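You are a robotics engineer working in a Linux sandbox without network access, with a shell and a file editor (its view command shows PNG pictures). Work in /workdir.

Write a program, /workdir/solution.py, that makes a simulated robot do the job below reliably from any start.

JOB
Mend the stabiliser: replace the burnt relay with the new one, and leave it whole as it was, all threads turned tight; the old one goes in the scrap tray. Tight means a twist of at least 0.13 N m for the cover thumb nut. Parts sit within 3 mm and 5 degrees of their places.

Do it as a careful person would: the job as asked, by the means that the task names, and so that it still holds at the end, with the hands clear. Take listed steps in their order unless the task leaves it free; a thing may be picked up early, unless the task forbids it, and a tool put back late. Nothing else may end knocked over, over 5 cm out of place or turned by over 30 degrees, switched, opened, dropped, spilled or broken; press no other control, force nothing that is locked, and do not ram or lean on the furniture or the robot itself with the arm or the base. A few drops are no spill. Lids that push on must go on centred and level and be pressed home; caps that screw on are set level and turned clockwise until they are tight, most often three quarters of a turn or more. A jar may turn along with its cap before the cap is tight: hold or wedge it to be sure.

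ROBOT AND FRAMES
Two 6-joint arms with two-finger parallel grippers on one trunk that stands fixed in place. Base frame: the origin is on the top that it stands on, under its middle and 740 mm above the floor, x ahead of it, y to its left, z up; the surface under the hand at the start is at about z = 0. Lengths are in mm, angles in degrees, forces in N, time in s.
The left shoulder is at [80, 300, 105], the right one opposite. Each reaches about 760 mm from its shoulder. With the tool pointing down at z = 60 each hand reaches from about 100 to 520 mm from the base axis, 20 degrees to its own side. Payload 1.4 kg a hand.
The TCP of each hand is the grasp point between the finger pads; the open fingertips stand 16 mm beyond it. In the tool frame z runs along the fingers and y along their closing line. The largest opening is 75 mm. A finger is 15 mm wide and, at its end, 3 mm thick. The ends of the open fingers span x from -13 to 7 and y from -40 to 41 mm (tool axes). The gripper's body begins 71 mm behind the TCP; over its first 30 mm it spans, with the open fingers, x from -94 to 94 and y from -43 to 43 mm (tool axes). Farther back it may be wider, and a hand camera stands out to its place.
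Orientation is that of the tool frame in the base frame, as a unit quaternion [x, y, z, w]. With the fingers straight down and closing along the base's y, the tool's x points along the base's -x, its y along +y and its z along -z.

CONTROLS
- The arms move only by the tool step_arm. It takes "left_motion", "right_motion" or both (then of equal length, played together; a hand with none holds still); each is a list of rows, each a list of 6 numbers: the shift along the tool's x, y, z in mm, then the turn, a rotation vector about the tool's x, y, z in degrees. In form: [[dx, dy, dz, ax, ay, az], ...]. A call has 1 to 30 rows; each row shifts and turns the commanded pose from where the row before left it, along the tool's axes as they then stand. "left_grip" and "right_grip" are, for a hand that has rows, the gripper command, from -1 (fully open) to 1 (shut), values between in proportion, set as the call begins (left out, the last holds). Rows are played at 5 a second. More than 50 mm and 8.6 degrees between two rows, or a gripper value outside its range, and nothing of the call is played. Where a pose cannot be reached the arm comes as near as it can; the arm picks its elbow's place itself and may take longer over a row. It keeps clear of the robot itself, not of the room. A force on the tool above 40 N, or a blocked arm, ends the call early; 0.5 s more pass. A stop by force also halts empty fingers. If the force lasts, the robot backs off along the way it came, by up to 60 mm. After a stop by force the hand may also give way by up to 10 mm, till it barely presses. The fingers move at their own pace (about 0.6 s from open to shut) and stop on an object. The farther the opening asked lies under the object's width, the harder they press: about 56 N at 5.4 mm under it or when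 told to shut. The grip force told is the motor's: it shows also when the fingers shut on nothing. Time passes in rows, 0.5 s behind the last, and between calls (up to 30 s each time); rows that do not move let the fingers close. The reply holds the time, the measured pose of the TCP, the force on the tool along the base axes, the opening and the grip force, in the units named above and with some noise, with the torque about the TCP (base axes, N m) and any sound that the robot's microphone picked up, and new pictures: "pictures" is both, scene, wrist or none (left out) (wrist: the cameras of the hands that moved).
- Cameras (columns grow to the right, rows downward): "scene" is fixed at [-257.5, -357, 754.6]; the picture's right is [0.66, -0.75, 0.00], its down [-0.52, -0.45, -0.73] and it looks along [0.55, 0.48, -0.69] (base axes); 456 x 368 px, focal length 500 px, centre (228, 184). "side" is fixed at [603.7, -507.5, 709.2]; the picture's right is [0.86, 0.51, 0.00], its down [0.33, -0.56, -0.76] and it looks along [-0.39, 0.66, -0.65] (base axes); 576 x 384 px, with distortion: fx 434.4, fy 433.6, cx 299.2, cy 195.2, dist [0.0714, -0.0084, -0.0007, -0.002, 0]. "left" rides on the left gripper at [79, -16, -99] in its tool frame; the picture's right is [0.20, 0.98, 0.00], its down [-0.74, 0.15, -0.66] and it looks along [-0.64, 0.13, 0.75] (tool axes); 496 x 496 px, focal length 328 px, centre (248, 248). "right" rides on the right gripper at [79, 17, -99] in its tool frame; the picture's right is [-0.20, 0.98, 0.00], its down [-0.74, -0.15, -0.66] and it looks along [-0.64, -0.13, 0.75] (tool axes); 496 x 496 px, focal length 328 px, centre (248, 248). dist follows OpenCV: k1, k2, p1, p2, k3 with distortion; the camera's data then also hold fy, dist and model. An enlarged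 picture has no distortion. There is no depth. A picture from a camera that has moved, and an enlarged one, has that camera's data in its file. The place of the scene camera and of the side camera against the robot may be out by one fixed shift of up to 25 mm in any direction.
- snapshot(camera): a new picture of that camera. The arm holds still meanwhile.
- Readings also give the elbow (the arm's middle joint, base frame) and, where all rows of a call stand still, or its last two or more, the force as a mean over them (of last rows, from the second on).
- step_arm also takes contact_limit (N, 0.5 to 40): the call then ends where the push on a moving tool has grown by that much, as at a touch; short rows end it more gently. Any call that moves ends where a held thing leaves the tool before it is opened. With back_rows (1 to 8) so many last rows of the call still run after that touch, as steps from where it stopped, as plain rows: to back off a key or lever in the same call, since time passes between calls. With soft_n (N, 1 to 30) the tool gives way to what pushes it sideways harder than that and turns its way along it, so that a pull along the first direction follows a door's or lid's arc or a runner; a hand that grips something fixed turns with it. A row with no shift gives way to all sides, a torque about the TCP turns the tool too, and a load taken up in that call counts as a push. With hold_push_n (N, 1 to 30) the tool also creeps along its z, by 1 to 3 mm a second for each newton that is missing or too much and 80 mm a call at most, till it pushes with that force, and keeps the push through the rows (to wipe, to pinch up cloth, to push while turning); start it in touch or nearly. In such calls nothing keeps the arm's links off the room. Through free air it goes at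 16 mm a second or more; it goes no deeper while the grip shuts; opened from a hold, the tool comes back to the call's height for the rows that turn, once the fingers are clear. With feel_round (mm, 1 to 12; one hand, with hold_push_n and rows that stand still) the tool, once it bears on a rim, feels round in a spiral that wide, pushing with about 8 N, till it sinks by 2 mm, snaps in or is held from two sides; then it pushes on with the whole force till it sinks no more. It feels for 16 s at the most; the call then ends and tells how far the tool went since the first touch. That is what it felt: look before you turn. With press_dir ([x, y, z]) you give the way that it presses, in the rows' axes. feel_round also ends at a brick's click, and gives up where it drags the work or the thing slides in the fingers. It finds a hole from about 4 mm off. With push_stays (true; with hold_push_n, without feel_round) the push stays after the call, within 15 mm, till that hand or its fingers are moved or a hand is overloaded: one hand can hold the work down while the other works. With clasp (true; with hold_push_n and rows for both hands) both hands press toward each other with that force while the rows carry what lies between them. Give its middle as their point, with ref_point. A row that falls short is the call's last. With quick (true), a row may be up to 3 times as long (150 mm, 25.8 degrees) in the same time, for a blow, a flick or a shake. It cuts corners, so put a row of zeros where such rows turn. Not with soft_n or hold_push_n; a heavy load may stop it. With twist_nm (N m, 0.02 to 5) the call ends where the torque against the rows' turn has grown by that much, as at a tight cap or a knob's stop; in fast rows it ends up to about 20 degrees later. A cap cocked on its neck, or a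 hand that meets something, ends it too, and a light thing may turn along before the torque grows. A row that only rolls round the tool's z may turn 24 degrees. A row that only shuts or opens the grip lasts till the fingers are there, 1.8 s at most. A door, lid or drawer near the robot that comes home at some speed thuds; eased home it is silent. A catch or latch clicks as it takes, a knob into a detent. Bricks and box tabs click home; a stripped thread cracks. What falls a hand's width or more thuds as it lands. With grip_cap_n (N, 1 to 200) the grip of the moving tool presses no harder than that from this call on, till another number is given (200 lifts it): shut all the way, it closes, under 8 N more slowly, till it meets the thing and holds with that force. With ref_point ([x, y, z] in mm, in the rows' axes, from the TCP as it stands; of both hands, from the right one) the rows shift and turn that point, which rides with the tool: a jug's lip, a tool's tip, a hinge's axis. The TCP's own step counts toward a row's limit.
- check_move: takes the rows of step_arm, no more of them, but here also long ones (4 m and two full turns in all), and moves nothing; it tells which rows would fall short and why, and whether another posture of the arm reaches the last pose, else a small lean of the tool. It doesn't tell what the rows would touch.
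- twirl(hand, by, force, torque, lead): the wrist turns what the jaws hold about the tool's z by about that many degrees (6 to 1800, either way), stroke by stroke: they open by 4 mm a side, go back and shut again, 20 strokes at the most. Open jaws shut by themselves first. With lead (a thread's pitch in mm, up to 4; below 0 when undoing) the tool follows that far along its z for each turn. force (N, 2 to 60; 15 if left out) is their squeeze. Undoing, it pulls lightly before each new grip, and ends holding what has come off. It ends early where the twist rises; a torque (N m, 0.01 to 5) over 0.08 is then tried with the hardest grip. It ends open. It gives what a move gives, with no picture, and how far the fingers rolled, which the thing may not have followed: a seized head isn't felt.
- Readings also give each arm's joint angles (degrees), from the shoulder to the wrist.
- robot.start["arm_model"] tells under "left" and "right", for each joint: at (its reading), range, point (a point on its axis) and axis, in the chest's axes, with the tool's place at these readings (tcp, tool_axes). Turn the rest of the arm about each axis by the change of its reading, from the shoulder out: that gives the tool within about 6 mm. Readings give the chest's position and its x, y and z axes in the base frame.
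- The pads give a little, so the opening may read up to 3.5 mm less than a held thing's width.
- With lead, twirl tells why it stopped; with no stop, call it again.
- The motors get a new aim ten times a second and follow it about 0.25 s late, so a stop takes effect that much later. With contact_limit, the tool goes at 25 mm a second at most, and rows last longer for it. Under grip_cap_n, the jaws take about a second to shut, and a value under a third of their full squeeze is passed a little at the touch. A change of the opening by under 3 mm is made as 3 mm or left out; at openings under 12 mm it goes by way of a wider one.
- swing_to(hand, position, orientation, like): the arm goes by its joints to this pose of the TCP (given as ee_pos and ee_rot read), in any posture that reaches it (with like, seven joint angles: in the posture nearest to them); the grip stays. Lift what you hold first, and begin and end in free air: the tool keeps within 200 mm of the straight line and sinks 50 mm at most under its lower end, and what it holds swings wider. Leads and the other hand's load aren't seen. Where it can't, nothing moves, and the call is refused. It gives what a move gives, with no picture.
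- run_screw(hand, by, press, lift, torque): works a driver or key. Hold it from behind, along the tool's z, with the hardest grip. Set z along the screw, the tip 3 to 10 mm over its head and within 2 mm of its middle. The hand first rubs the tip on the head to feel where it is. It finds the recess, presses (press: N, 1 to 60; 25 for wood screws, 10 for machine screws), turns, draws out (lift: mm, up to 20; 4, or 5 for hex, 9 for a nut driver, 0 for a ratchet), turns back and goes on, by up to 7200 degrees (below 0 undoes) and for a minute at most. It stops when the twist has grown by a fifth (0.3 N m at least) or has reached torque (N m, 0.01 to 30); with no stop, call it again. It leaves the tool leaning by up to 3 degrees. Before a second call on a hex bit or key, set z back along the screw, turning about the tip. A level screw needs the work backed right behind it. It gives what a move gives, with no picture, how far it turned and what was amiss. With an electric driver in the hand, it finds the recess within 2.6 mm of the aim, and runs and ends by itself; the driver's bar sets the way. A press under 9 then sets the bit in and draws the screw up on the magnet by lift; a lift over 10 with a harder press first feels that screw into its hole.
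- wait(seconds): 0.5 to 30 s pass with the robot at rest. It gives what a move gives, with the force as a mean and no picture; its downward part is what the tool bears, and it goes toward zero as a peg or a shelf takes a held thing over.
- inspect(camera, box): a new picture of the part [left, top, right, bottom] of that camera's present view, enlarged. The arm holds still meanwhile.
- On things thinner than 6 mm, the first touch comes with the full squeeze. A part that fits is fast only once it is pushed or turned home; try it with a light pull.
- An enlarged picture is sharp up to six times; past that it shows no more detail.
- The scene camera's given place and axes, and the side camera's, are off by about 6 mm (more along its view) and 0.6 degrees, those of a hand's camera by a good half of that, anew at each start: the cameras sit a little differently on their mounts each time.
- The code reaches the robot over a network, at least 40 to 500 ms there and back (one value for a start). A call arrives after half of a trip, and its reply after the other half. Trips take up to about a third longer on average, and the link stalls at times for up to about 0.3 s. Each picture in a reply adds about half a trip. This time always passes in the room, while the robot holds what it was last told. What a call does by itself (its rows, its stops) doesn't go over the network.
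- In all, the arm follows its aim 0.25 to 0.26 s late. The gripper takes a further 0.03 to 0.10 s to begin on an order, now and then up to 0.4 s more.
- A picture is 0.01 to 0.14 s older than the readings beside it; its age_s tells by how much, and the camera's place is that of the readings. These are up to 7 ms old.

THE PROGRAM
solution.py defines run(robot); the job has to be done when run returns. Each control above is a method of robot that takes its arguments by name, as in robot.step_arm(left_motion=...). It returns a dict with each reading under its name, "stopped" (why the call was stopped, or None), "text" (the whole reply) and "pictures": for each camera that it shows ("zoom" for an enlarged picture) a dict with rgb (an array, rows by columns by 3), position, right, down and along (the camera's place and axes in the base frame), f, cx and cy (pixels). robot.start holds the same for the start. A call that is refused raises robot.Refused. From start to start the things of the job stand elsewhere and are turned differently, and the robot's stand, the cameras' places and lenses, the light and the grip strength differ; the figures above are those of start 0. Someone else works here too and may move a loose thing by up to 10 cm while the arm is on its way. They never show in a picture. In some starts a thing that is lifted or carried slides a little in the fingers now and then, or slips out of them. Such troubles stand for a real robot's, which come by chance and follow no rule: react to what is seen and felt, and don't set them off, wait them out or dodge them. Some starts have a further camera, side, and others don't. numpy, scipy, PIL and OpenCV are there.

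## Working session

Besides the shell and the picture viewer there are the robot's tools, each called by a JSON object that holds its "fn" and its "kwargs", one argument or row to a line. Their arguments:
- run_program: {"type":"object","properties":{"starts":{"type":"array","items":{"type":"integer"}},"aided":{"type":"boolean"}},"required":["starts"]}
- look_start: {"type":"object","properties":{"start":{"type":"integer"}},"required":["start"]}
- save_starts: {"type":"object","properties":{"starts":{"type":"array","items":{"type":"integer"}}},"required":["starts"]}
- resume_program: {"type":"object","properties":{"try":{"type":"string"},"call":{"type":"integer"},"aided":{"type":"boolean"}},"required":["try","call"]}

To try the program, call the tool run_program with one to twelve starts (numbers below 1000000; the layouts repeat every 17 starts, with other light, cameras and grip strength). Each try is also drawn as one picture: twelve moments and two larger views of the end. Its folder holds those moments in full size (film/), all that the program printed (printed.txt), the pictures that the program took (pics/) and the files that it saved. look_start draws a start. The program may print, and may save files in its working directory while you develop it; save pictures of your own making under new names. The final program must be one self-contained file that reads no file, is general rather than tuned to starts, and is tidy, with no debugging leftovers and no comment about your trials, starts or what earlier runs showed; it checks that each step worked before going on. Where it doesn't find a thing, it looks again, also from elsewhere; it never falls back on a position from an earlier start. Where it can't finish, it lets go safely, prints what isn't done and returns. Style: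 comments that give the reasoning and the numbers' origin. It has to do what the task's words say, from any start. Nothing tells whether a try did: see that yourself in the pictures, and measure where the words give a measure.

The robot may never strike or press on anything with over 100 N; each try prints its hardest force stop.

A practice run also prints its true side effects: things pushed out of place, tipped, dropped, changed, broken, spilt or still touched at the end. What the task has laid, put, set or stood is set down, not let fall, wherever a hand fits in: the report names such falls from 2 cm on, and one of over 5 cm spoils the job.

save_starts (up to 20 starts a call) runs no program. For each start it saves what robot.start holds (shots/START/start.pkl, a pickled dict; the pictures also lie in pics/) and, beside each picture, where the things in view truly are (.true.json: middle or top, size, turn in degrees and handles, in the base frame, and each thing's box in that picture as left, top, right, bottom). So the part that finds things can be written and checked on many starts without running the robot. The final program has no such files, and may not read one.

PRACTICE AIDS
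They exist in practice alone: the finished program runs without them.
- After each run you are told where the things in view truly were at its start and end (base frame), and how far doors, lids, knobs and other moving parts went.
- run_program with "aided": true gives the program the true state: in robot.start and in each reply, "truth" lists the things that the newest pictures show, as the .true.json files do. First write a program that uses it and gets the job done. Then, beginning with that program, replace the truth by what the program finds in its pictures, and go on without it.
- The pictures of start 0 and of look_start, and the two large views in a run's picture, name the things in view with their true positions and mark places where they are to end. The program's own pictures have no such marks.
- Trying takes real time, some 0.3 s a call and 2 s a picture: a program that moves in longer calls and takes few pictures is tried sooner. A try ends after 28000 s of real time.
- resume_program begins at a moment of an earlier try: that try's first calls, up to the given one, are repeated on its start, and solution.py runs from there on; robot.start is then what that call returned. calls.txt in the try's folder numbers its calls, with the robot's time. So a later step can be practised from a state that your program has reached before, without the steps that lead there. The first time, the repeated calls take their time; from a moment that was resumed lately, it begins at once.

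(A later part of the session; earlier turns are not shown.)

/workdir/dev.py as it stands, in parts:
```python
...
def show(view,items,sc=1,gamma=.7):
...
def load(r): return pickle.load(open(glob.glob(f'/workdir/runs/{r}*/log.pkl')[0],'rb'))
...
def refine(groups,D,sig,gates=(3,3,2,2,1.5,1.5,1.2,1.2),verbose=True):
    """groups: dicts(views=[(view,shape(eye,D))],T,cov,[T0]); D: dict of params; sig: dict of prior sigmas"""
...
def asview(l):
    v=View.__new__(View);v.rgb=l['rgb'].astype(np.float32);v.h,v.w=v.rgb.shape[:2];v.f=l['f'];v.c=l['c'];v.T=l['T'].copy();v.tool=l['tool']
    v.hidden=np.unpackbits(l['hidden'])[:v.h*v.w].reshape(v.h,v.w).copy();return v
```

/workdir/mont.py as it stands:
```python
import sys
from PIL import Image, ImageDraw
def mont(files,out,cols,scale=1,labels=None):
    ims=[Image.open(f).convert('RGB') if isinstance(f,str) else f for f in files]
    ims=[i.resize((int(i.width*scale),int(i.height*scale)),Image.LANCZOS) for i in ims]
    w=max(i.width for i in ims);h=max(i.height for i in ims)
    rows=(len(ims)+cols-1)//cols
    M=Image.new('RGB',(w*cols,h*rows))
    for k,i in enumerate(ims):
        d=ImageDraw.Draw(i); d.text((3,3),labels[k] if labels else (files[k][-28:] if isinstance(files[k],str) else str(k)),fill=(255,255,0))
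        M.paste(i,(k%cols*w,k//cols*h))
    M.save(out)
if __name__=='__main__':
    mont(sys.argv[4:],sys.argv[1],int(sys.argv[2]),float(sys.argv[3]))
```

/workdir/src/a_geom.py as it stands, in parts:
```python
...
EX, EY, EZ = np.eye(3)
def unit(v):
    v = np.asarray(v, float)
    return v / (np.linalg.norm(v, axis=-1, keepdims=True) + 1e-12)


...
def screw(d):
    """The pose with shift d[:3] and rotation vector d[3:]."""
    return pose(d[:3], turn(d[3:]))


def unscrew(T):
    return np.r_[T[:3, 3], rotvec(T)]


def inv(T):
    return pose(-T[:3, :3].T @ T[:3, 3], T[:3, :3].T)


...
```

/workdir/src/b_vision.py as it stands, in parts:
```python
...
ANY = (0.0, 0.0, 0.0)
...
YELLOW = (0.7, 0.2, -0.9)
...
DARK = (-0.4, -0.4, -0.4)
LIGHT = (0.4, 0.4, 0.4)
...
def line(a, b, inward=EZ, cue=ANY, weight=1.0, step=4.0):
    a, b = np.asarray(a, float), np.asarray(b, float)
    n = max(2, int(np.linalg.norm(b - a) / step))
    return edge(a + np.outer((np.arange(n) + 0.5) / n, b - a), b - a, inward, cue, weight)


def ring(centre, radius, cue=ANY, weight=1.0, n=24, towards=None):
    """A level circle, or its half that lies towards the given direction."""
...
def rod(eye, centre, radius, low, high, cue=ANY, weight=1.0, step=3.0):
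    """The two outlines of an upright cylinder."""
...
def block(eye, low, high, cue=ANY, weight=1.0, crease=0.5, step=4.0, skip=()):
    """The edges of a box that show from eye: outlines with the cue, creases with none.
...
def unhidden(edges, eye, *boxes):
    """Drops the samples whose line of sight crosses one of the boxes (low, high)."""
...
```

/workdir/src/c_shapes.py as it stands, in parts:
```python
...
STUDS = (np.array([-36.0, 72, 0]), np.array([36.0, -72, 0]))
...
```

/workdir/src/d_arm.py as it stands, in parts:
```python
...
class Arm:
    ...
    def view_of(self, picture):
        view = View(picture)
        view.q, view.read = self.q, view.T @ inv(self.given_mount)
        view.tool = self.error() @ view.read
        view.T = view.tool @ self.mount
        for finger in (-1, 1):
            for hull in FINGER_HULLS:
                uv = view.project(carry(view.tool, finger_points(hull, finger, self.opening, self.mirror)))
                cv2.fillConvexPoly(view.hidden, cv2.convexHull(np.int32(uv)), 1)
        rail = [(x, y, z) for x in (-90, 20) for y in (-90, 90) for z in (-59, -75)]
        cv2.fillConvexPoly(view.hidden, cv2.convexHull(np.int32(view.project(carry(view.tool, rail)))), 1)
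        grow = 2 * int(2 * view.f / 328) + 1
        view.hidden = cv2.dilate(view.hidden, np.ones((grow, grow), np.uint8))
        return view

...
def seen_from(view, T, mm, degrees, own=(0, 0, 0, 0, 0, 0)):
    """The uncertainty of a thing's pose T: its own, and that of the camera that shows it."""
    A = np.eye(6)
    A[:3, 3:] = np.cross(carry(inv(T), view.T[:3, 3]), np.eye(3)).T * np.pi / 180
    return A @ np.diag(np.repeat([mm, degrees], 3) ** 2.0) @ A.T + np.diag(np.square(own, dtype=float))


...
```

View /workdir/v/a.png

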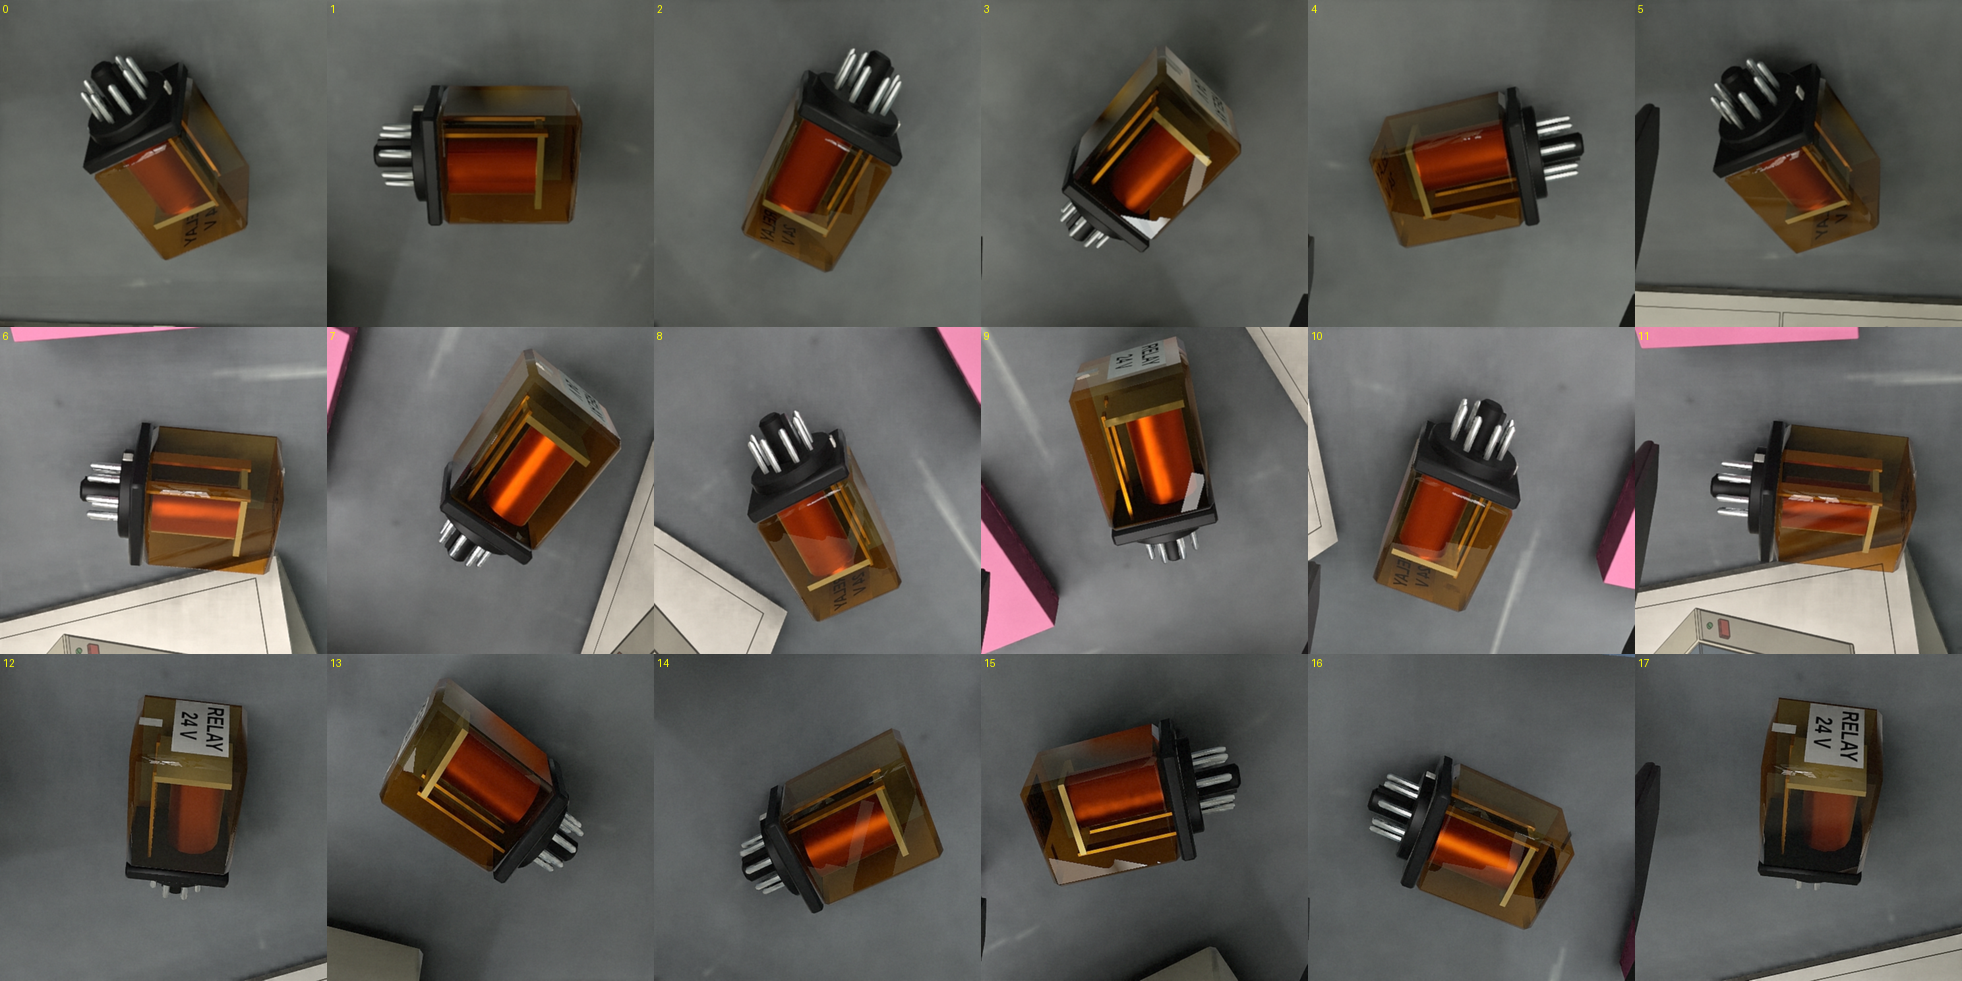

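View /workdir/v/b.png

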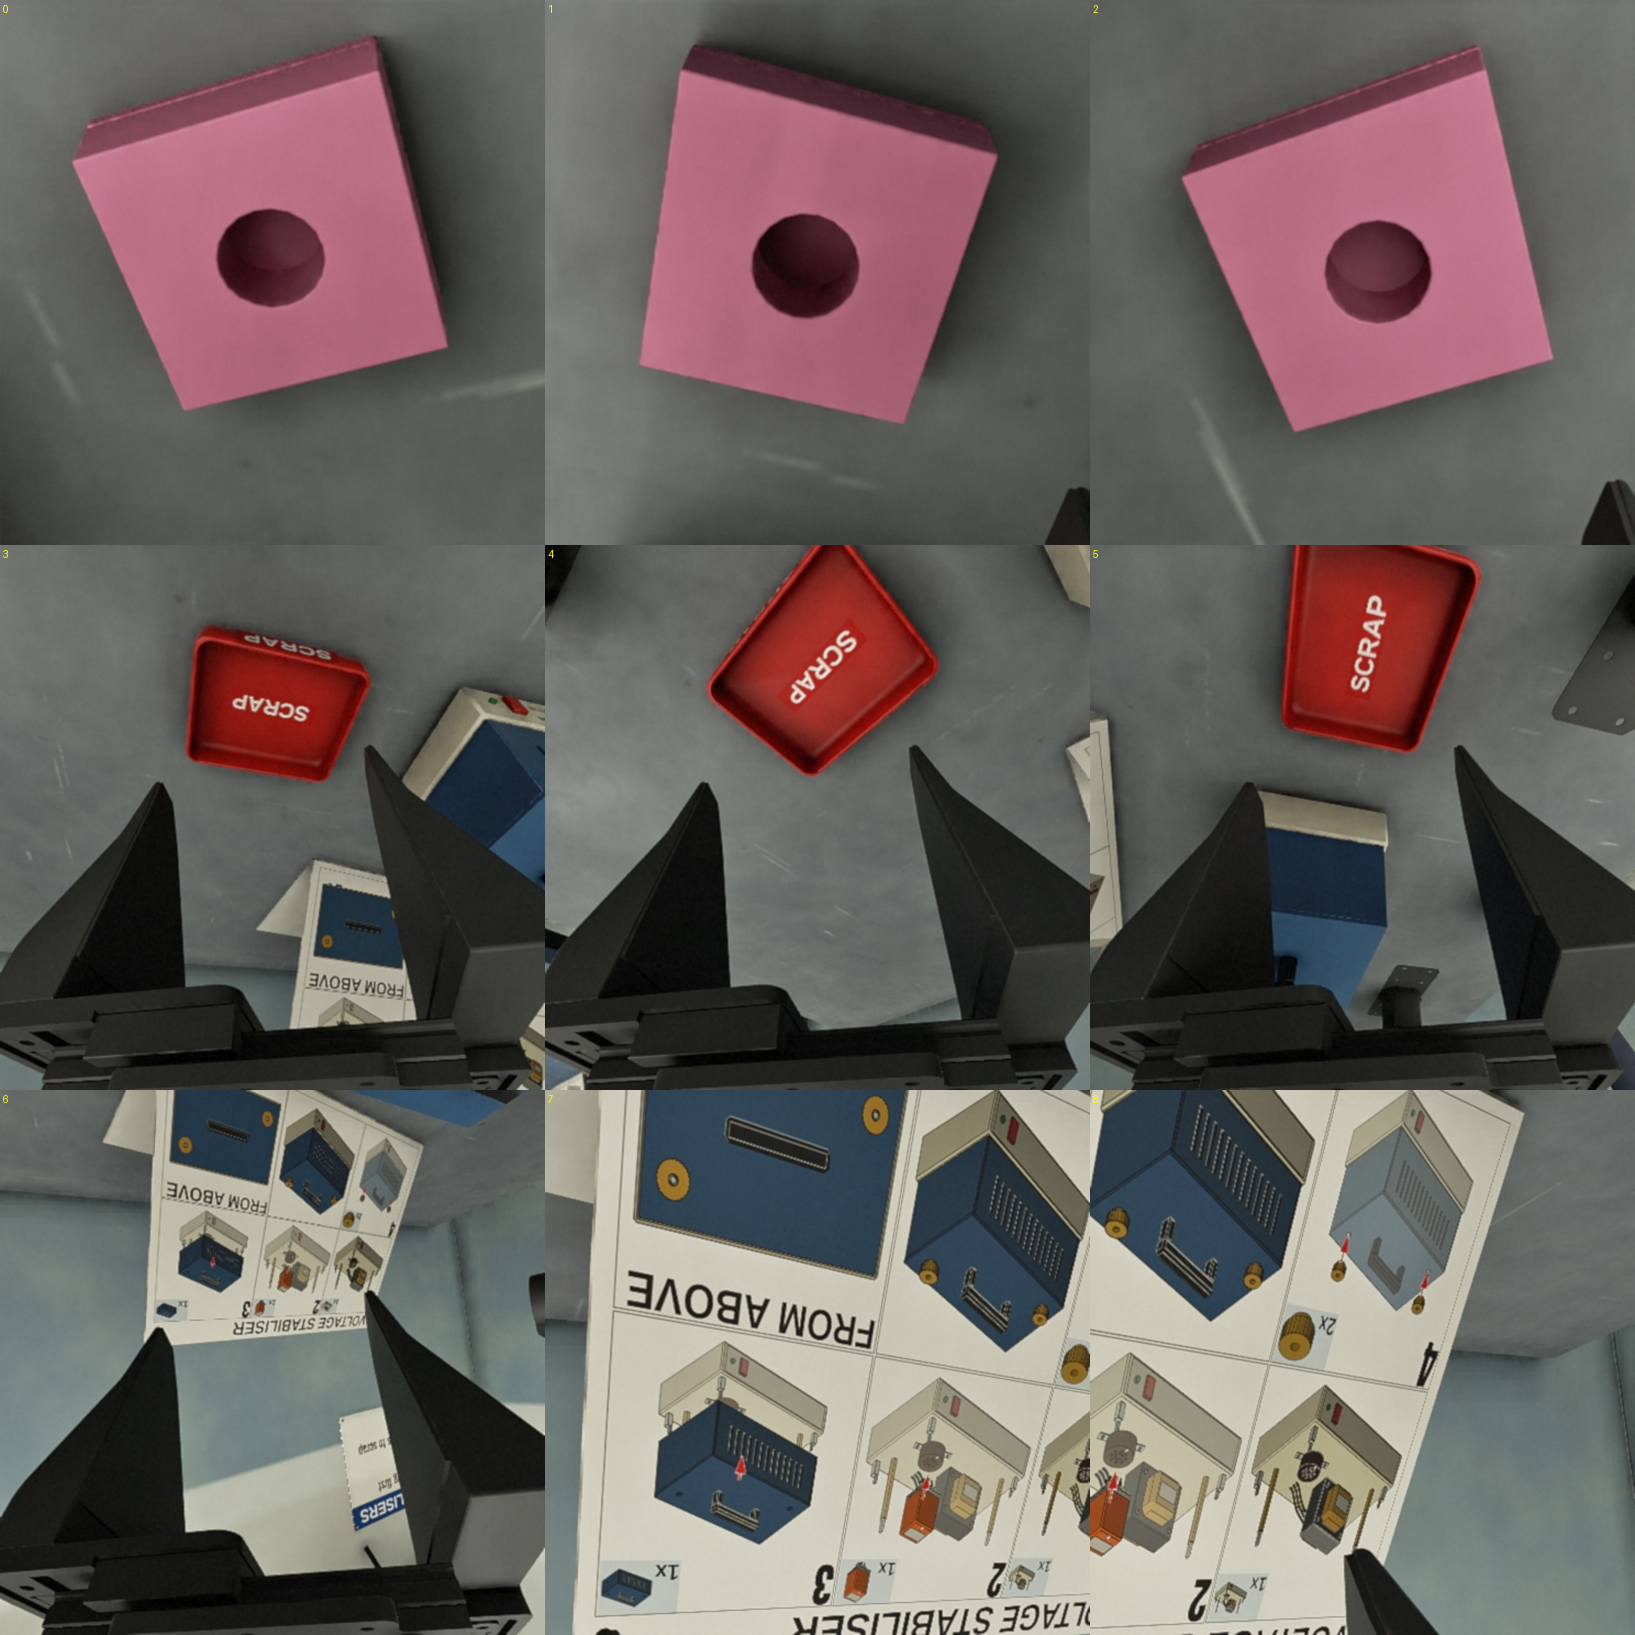

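```bash
cd /workdir; python3 -c "
import pickle,numpy as np
np.set_printoptions(precision=2,suppress=True,linewidth=170)
s=pickle.load(open('shots/0/start.pkl','rb'))
for k,v in s['arm_model']['left'].items(): print(k,v)
for k,v in s['arm_model']['right'].items(): print(k,v)
print([k for k in s])
for i in range(17):
    s=pickle.load(open(f'shots/{i}/start.pkl','rb'));print(i,s['chest position'],s['left_ee_pos'],s['right_ee_pos'],s['arm_model']['left']['point'][0],s['arm_model']['right']['point'][0],s['pictures']['scene']['position'],s['pictures']['side']['position'] if 'side' in s['pictures'] else None)
"; cat > t9.py <<'E'
from dev import *
mont([f'shots/{s}/pics/000_{c}.png' for s in (1,2,13) for c in ('scene','side')],'v/a.png',2,1.5)
E
python3 t9.py
```

```text
at [0.54, 24.77, 0.01, 75.3, 80.15, 89.5, 0.62]
range [[-148.0, 173.0], [-88.0, 118.0], [0.0, 0.0], [2.0, 175.0], [-88.0, 88.0], [2.0, 178.0], [-118.0, 118.0]]
point [[60.0, 300.0, -40.9], [80.0, 299.8, 0.0], [80.0, 299.8, 0.0], [190.6, 298.7, 239.7], [442.3, 296.4, 256.0], [481.5, 296.0, 181.8], [441.9, 296.1, 146.7]]
axis [[0.0, 0.0, -1.0], [0.0094, 1.0, 0.0], [0.0, 0.0, 0.0], [0.0094, 1.0, 0.0], [0.0094, 1.0, 0.0], [1.0, -0.0094, -0.004], [0.0041, 0.0086, 1.0]]
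slides [False, False, False, False, False, False, False]
tcp [397.3, 294.9, 15.9]
tool_axes [[-1.0, -0.0013, 0.0041], [-0.0013, 1.0, -0.0086], [-0.0041, -0.0086, -1.0]]
at [0.47, 25.48, 0.0, 73.61, 81.49, 89.63, 0.71]
range [[-148.0, 173.0], [-88.0, 118.0], [0.0, 0.0], [2.0, 175.0], [-88.0, 88.0], [2.0, 178.0], [-118.0, 118.0]]
point [[60.0, -300.0, -40.9], [80.0, -299.8, 0.0], [80.0, -299.8, 0.0], [193.5, -298.9, 238.4], [444.9, -296.8, 258.9], [483.7, -296.5, 184.5], [443.8, -296.6, 149.6]]
axis [[0.0, 0.0, 1.0], [-0.0082, 1.0, 0.0], [0.0, 0.0, 0.0], [-0.0082, 1.0, 0.0], [-0.0082, 1.0, 0.0], [-0.9999, -0.0082, 0.0101], [-0.0101, 0.0064, -0.9999]]
slides [False, False, False, False, False, False, False]
tcp [398.5, -295.6, 19.1]
tool_axes [[-0.9999, 0.0042, 0.0102], [0.0042, 1.0, 0.0063], [-0.0101, 0.0064, -0.9999]]
['stopped', 'text', 't', 'left_ee_pos', 'left_ee_rot', 'left_force', 'left_wrist_torque', 'left_opening', 'left_grasp_force', 'left_joint angles', 'left_elbow', 'right_ee_pos', 'right_ee_rot', 'right_force', 'right_wrist_torque', 'right_opening', 'right_grasp_force', 'right_joint angles', 'right_elbow', 'chest position', 'chest axes', 'pictures', 'arm_model']
0 [0.0, -0.1, 105.0] [397.3, 295.0, 120.8] [398.4, -295.5, 123.9] [60.0, 300.0, -40.9] [60.0, -300.0, -40.9] [-257.5 -357.   754.6] [ 603.7 -507.5  709.2]
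1 [-0.1, 0.1, 105.1] [398.5, 295.2, 114.6] [304.3, -296.2, 127.1] [60.0, 300.0, -40.9] [60.0, -300.0, -40.9] [-347.3 -299.2  904.9] [-28.5 512.1 903.6]
2 [-0.1, -0.0, 105.1] [398.6, 295.2, 117.3] [305.0, -296.1, 127.1] [60.0, 300.0, -40.9] [60.0, -300.0, -40.9] [-502.2 -396.7  708.9] [  56.3  288.  1019.6]
3 [-0.1, -0.1, 105.1] [397.4, 295.8, 122.1] [395.2, -295.9, 125.3] [60.0, 300.0, -40.9] [60.0, -300.0, -40.9] [-130.1 -372.1  833.1] [-1062.2  -682.1   718.2]
4 [0.1, 0.1, 105.1] [304.4, 295.7, 135.4] [396.2, -295.3, 125.1] [60.0, 300.0, -40.9] [60.0, -300.0, -40.9] [ 508.3 -500.2  738.4] [-42.4 127.6 947.5]
5 [-0.2, 0.0, 105.1] [397.2, 296.0, 126.5] [396.0, -295.3, 124.5] [60.0, 300.0, -40.9] [60.0, -300.0, -40.9] [ 373.2 -513.   796.1] [-145.2 -668.9 1054. ]
6 [-0.2, 0.1, 105.0] [396.5, 295.9, 121.0] [395.8, -295.4, 124.2] [60.0, 300.0, -40.9] [60.0, -300.0, -40.9] [-61.8 463.5 896.8] [-107.1 -528.   895.9]
7 [-0.1, -0.1, 104.9] [396.5, 294.9, 121.0] [397.9, -295.3, 123.9] [60.0, 300.0, -40.9] [60.0, -300.0, -40.9] [-309.6  347.   756.9] [615.5 477.5 762.9]
8 [0.1, 0.1, 104.8] [396.3, 295.4, 121.4] [397.1, -295.1, 124.5] [60.0, 300.0, -40.9] [60.0, -300.0, -40.9] [-160.1 -476.3  769.8] [-134.1  492.9  770.8]
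9 [0.0, 0.1, 105.0] [396.1, 295.1, 121.1] [397.6, -295.3, 124.1] [60.0, 300.0, -40.9] [60.0, -300.0, -40.9] [ -66.4 -371.1  825.1] [ -92.7  630.9 1097.8]
10 [-0.1, 0.1, 105.1] [395.8, 295.0, 120.7] [395.9, -295.3, 124.1] [60.0, 300.0, -40.9] [60.0, -300.0, -40.9] [-202.4 -439.5  788.8] [-124.6  557.2  796.4]
11 [0.0, -0.1, 105.0] [397.3, 295.3, 121.3] [397.6, -295.9, 124.4] [60.0, 300.0, -40.9] [60.0, -300.0, -40.9] [-246.7  312.6  851.5] [-166.1 -435.2  874.8]
12 [0.0, -0.1, 104.9] [396.6, 295.1, 121.2] [397.0, -295.6, 124.1] [60.0, 300.0, -40.9] [60.0, -300.0, -40.9] [-363.4  298.9  711.4] [ 603.6 -503.   710.4]
13 [-0.0, -0.1, 104.9] [305.2, 295.7, 127.9] [396.5, -295.7, 129.2] [60.0, 300.0, -40.9] [60.0, -300.0, -40.9] [-294.    -8.7 1300.7] [ -41.2 -452.2  870.4]
14 [0.0, 0.1, 104.8] [397.1, 295.8, 111.1] [398.0, -295.5, 124.3] [60.0, 300.0, -40.9] [60.0, -300.0, -40.9] [-139.4 -360.2  855.8] [ 482.6 -626.  1135. ]
15 [-0.0, 0.0, 104.9] [396.0, 295.7, 124.4] [395.6, -295.3, 127.6] [60.0, 300.0, -40.9] [60.0, -300.0, -40.9] [-131.   437.8  863.4] [ 547.3 -622.4 1136.3]
16 [0.2, -0.1, 104.9] [396.7, 294.8, 131.7] [383.2, -222.5, 145.4] [60.0, 300.0, -40.9] [60.0, -300.0, -40.9] [-109.5  490.6  863.5] [-288.7 -453.   863.8]
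```

View /workdir/v/a.png

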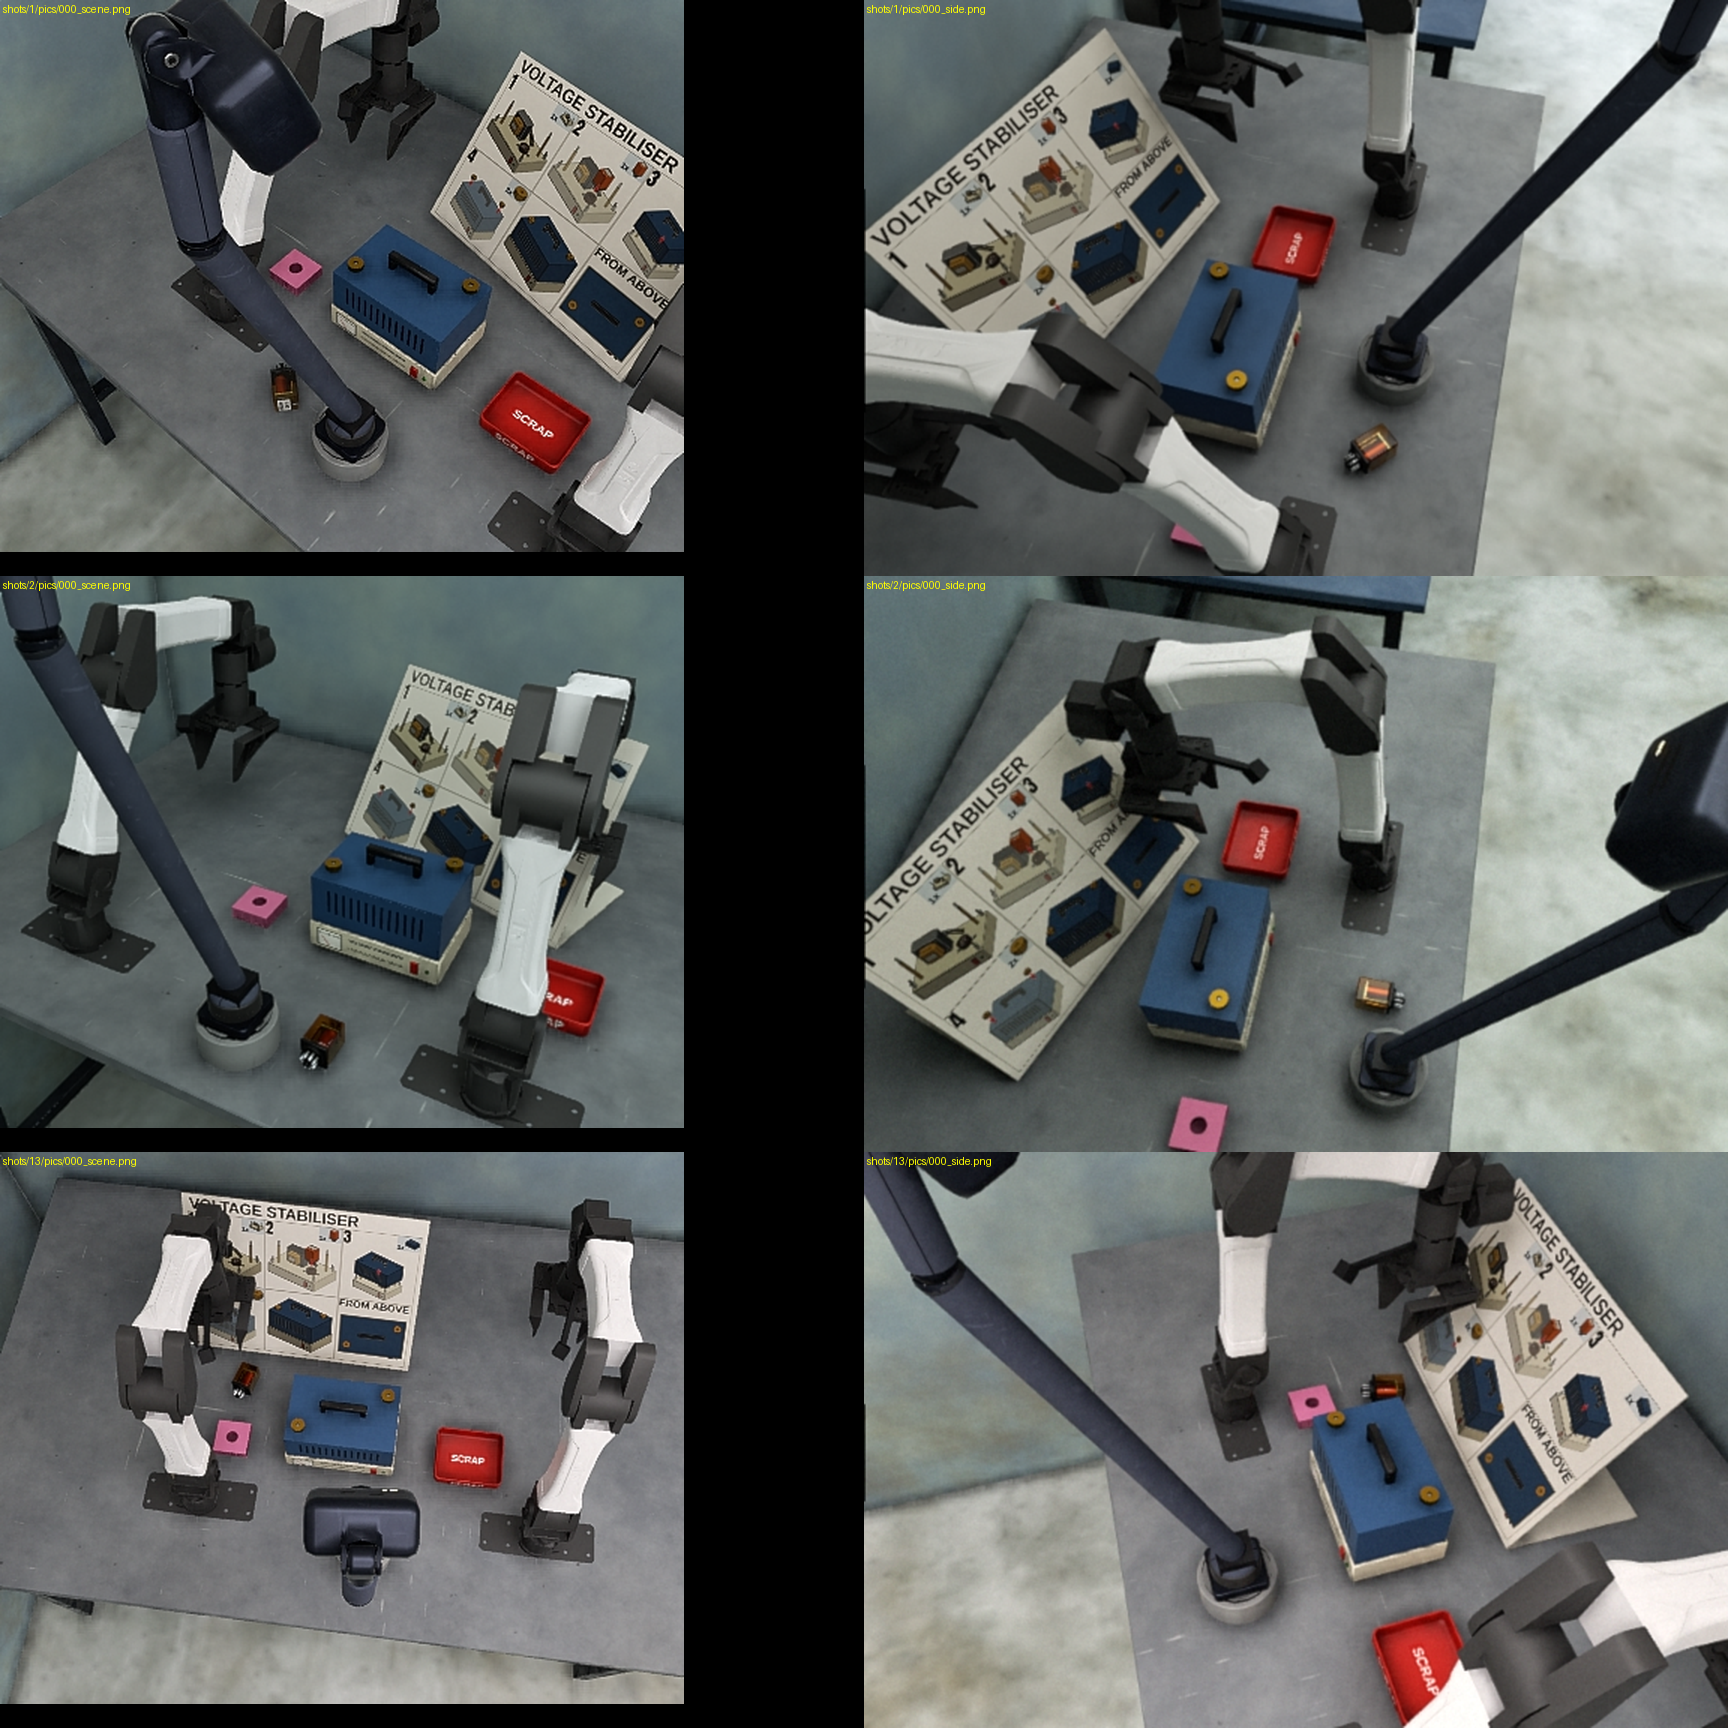

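```bash
cd /workdir; cat > t10.py <<'E'
from dev import *
L=load('009');V=[asview(l) for l in L[-12:]]
for v in V: v.hidden[:int(v.h*.72)]*=0 if False else 1
S=screw(np.array([248.41,8.78,0,0,0,-0.65]))
D=dict(cx=63,cy=95,cz=46,rx=-12,ry=-46,rw=16.5,rt=114.5,rf=17.5,rb=66,sr=16,sz=60,tx0=-10,tx1=30,ty0=-5,ty1=70,tz=110,hr=4.5,hz=120)
def shp(eye,D):
    c=np.array([D['rx'],D['ry'],0])
    RB=(c+[-D['rw'],-D['rw'],D['rb']],c+[D['rw'],D['rw'],D['rt']])
    TB=((D['tx0'],D['ty0'],46),(D['tx1'],D['ty1'],D['tz']))
    rows=[unhidden(block(eye,(-D['cx'],-D['cy'],7),(D['cx'],D['cy'],D['cz']),LIGHT,1,.5),eye,RB,TB),
      unhidden(block(eye,*RB,DARK,1,0,2),eye,TB),unhidden(block(eye,*TB,DARK,1,0,3),eye,RB)]
    rows+=[unhidden(rod(eye,s,D['hr'],48,D['hz'],YELLOW),eye,RB,TB) for s in STUDS]
    rows+=[unhidden(ring(c+46*EZ,D['sr'],DARK,n=48,towards=eye-c),eye,RB,TB)]
    return np.vstack(rows)
ims=[show(v,[(lambda e:shp(e,D),S)],1.3) for v in V[::2]]
mont(ims,'v/a.png',3,1)
E
python3 t10.py
```

```text
(no output)
```

View /workdir/v/a.png

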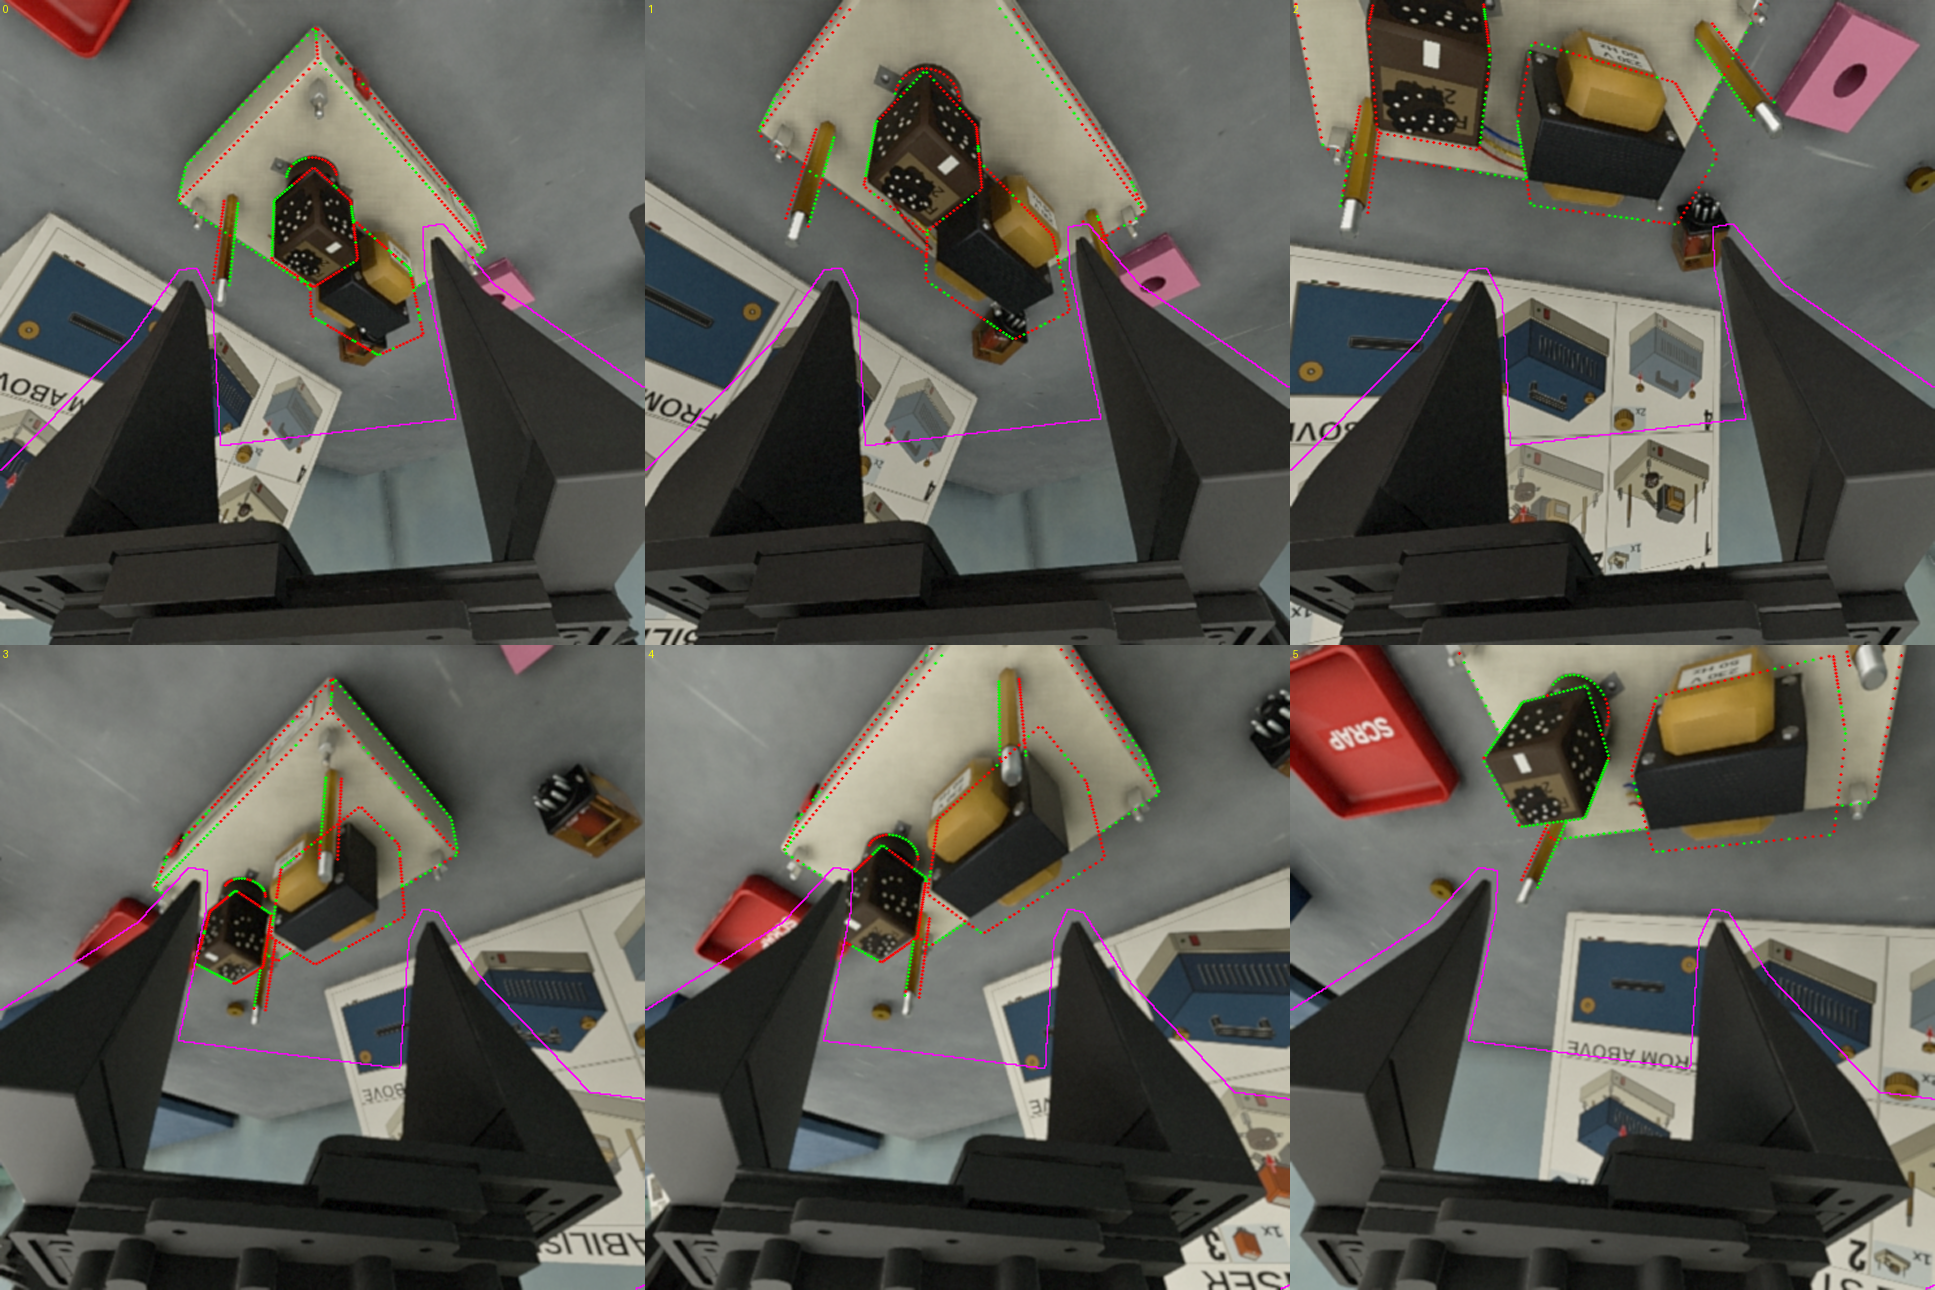

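```bash
cd /workdir; sed -i 's/for z in (-59, -75)\]/for z in (-69, -85)]/' src/d_arm.py; cat > t10.py <<'E'
from dev import *
L=load('009');V=[asview(l) for l in L[-12:]]
S=screw(np.array([248.41,8.78,0,0,0,-0.65]))
D=dict(cx=64,cy=96,cz=46,ch=2,cb=7,rx=-12,ry=-46,rw=17,rt=114.5,rf=17.5,rb=66,sr=16,tx0=-6,tx1=22,ty0=-3,ty1=57,tz=98,hr=3.8,hz=120,tr=3)
def rounded(eye,low,high,bevel,cue,weight=1,step=4,creases=0):
    low,high=np.array(low,float),np.array(high,float)
    rows=[]
    for ax in range(3):
        i,j=[k for k in range(3) if k!=ax]
        for si in(0,1):
            for sj in(0,1):
                P=np.array([low,high]);e=P.copy();e[:,i]=P[si,i];e[:,j]=P[sj,j]
                ni=np.eye(3)[i]*(2*si-1);nj=np.eye(3)[j]*(2*sj-1)
                a,b=(eye-e[0])@ni,(eye-e[0])@nj
                if (a>0)==(b>0):continue
                n=unit(abs(b)*ni+abs(a)*nj)
                # chamfer: whichever of the two chamfer edges is the outline
                off=-bevel*(nj if n@ni>n@nj else ni)
                t=np.eye(3)[ax]*bevel
                rows.append(line(e[0]+off+t,e[1]+off-t,-n,cue,weight,step))
    return np.vstack(rows)
D.update(rc=1.5,tc=.5)
def shp(eye,D):
    c=np.array([D['rx'],D['ry'],0])
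    RB=(c+[-D['rw'],-D['rw'],D['rb']],c+[D['rw'],D['rw'],D['rt']])
    TB=((D['tx0'],D['ty0'],46),(D['tx1'],D['ty1'],D['tz']))
    R0=((-30,-64,66),(6,-28,115));T0=((-6,-3,46),(22,57,98));C0=((-22,8,52),(38,46,92))
    rows=[unhidden(rounded(eye,(-D['cx'],-D['cy'],D['cb']),(D['cx'],D['cy'],D['cz']),D['ch'],ANY,1,4.01),eye,R0,T0,C0),
      unhidden(rounded(eye,*RB,D['rc'],DARK,1,2.01),eye,T0,C0),unhidden(rounded(eye,*TB,D['tc'],DARK,1,3.01),eye,R0,C0)]
    rows+=[unhidden(np.vstack([rod(eye,s,D['hr'],48,118,YELLOW),rod(eye,s,D['tr'],124,131,LIGHT,1,1.5)]),eye,R0,T0,C0) for s in STUDS]
    rows+=[unhidden(ring(c+46*EZ,D['sr'],DARK,n=48,towards=eye-[-12,-46,0]),eye,R0,T0,C0)]
    return np.vstack(rows)
G=[dict(views=[(V[i],shp),(V[i+1],shp)],T=S.copy(),cov=seen_from(V[i],S,1.2,.35)) for i in range(0,12,2)]
sig={k:3 for k in D};sig.update(rx=.3,ry=.3,rt=.5,cz=.5)
D=refine(G,D,sig,gates=(6,5,4,3,3,2,2,1.5,1.5,1.2,1.2))
for g in G:print(unscrew(inv(S)@g['T']))
ims=[show(g['views'][0][0],[(lambda e:shp(e,D),g['T'])],1.3).crop((0,0,644,450)) for g in G]
mont(ims,'v/a.png',3,1)
E
python3 t10.py
```

```text
rms 0.24 cx=64.10(0.13) cy=95.99(0.12) cz=46.15(0.39) ch=2.01(0.50) cb=5.73(0.52) rx=-12.02(0.06) ry=-45.98(0.05) rw=17.47(0.05) rt=114.20(0.15) rf=17.50(3.00) rb=67.05(0.17) sr=16.94(0.07) tx0=-7.16(0.27) tx1=24.22(0.33) ty0=-2.28(0.20) ty1=58.89(0.15) tz=102.59(0.35) hr=3.88(0.03) hz=120.00(3.00) tr=2.60(0.08) rc=2.08(0.12) tc=1.71(0.51)
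[-1.12  0.01  0.27  0.05  0.1   0.11]
[-1.77  0.01 -0.7   0.04  0.14  0.12]
[-0.33 -0.08 -0.44  0.07  0.22 -0.21]
[-1.75 -0.05  0.61  0.04  0.04 -0.01]
[-1.23 -0.1   0.51  0.07  0.01 -0.02]
[-0.1   0.07  0.37 -0.06  0.17  0.18]
```

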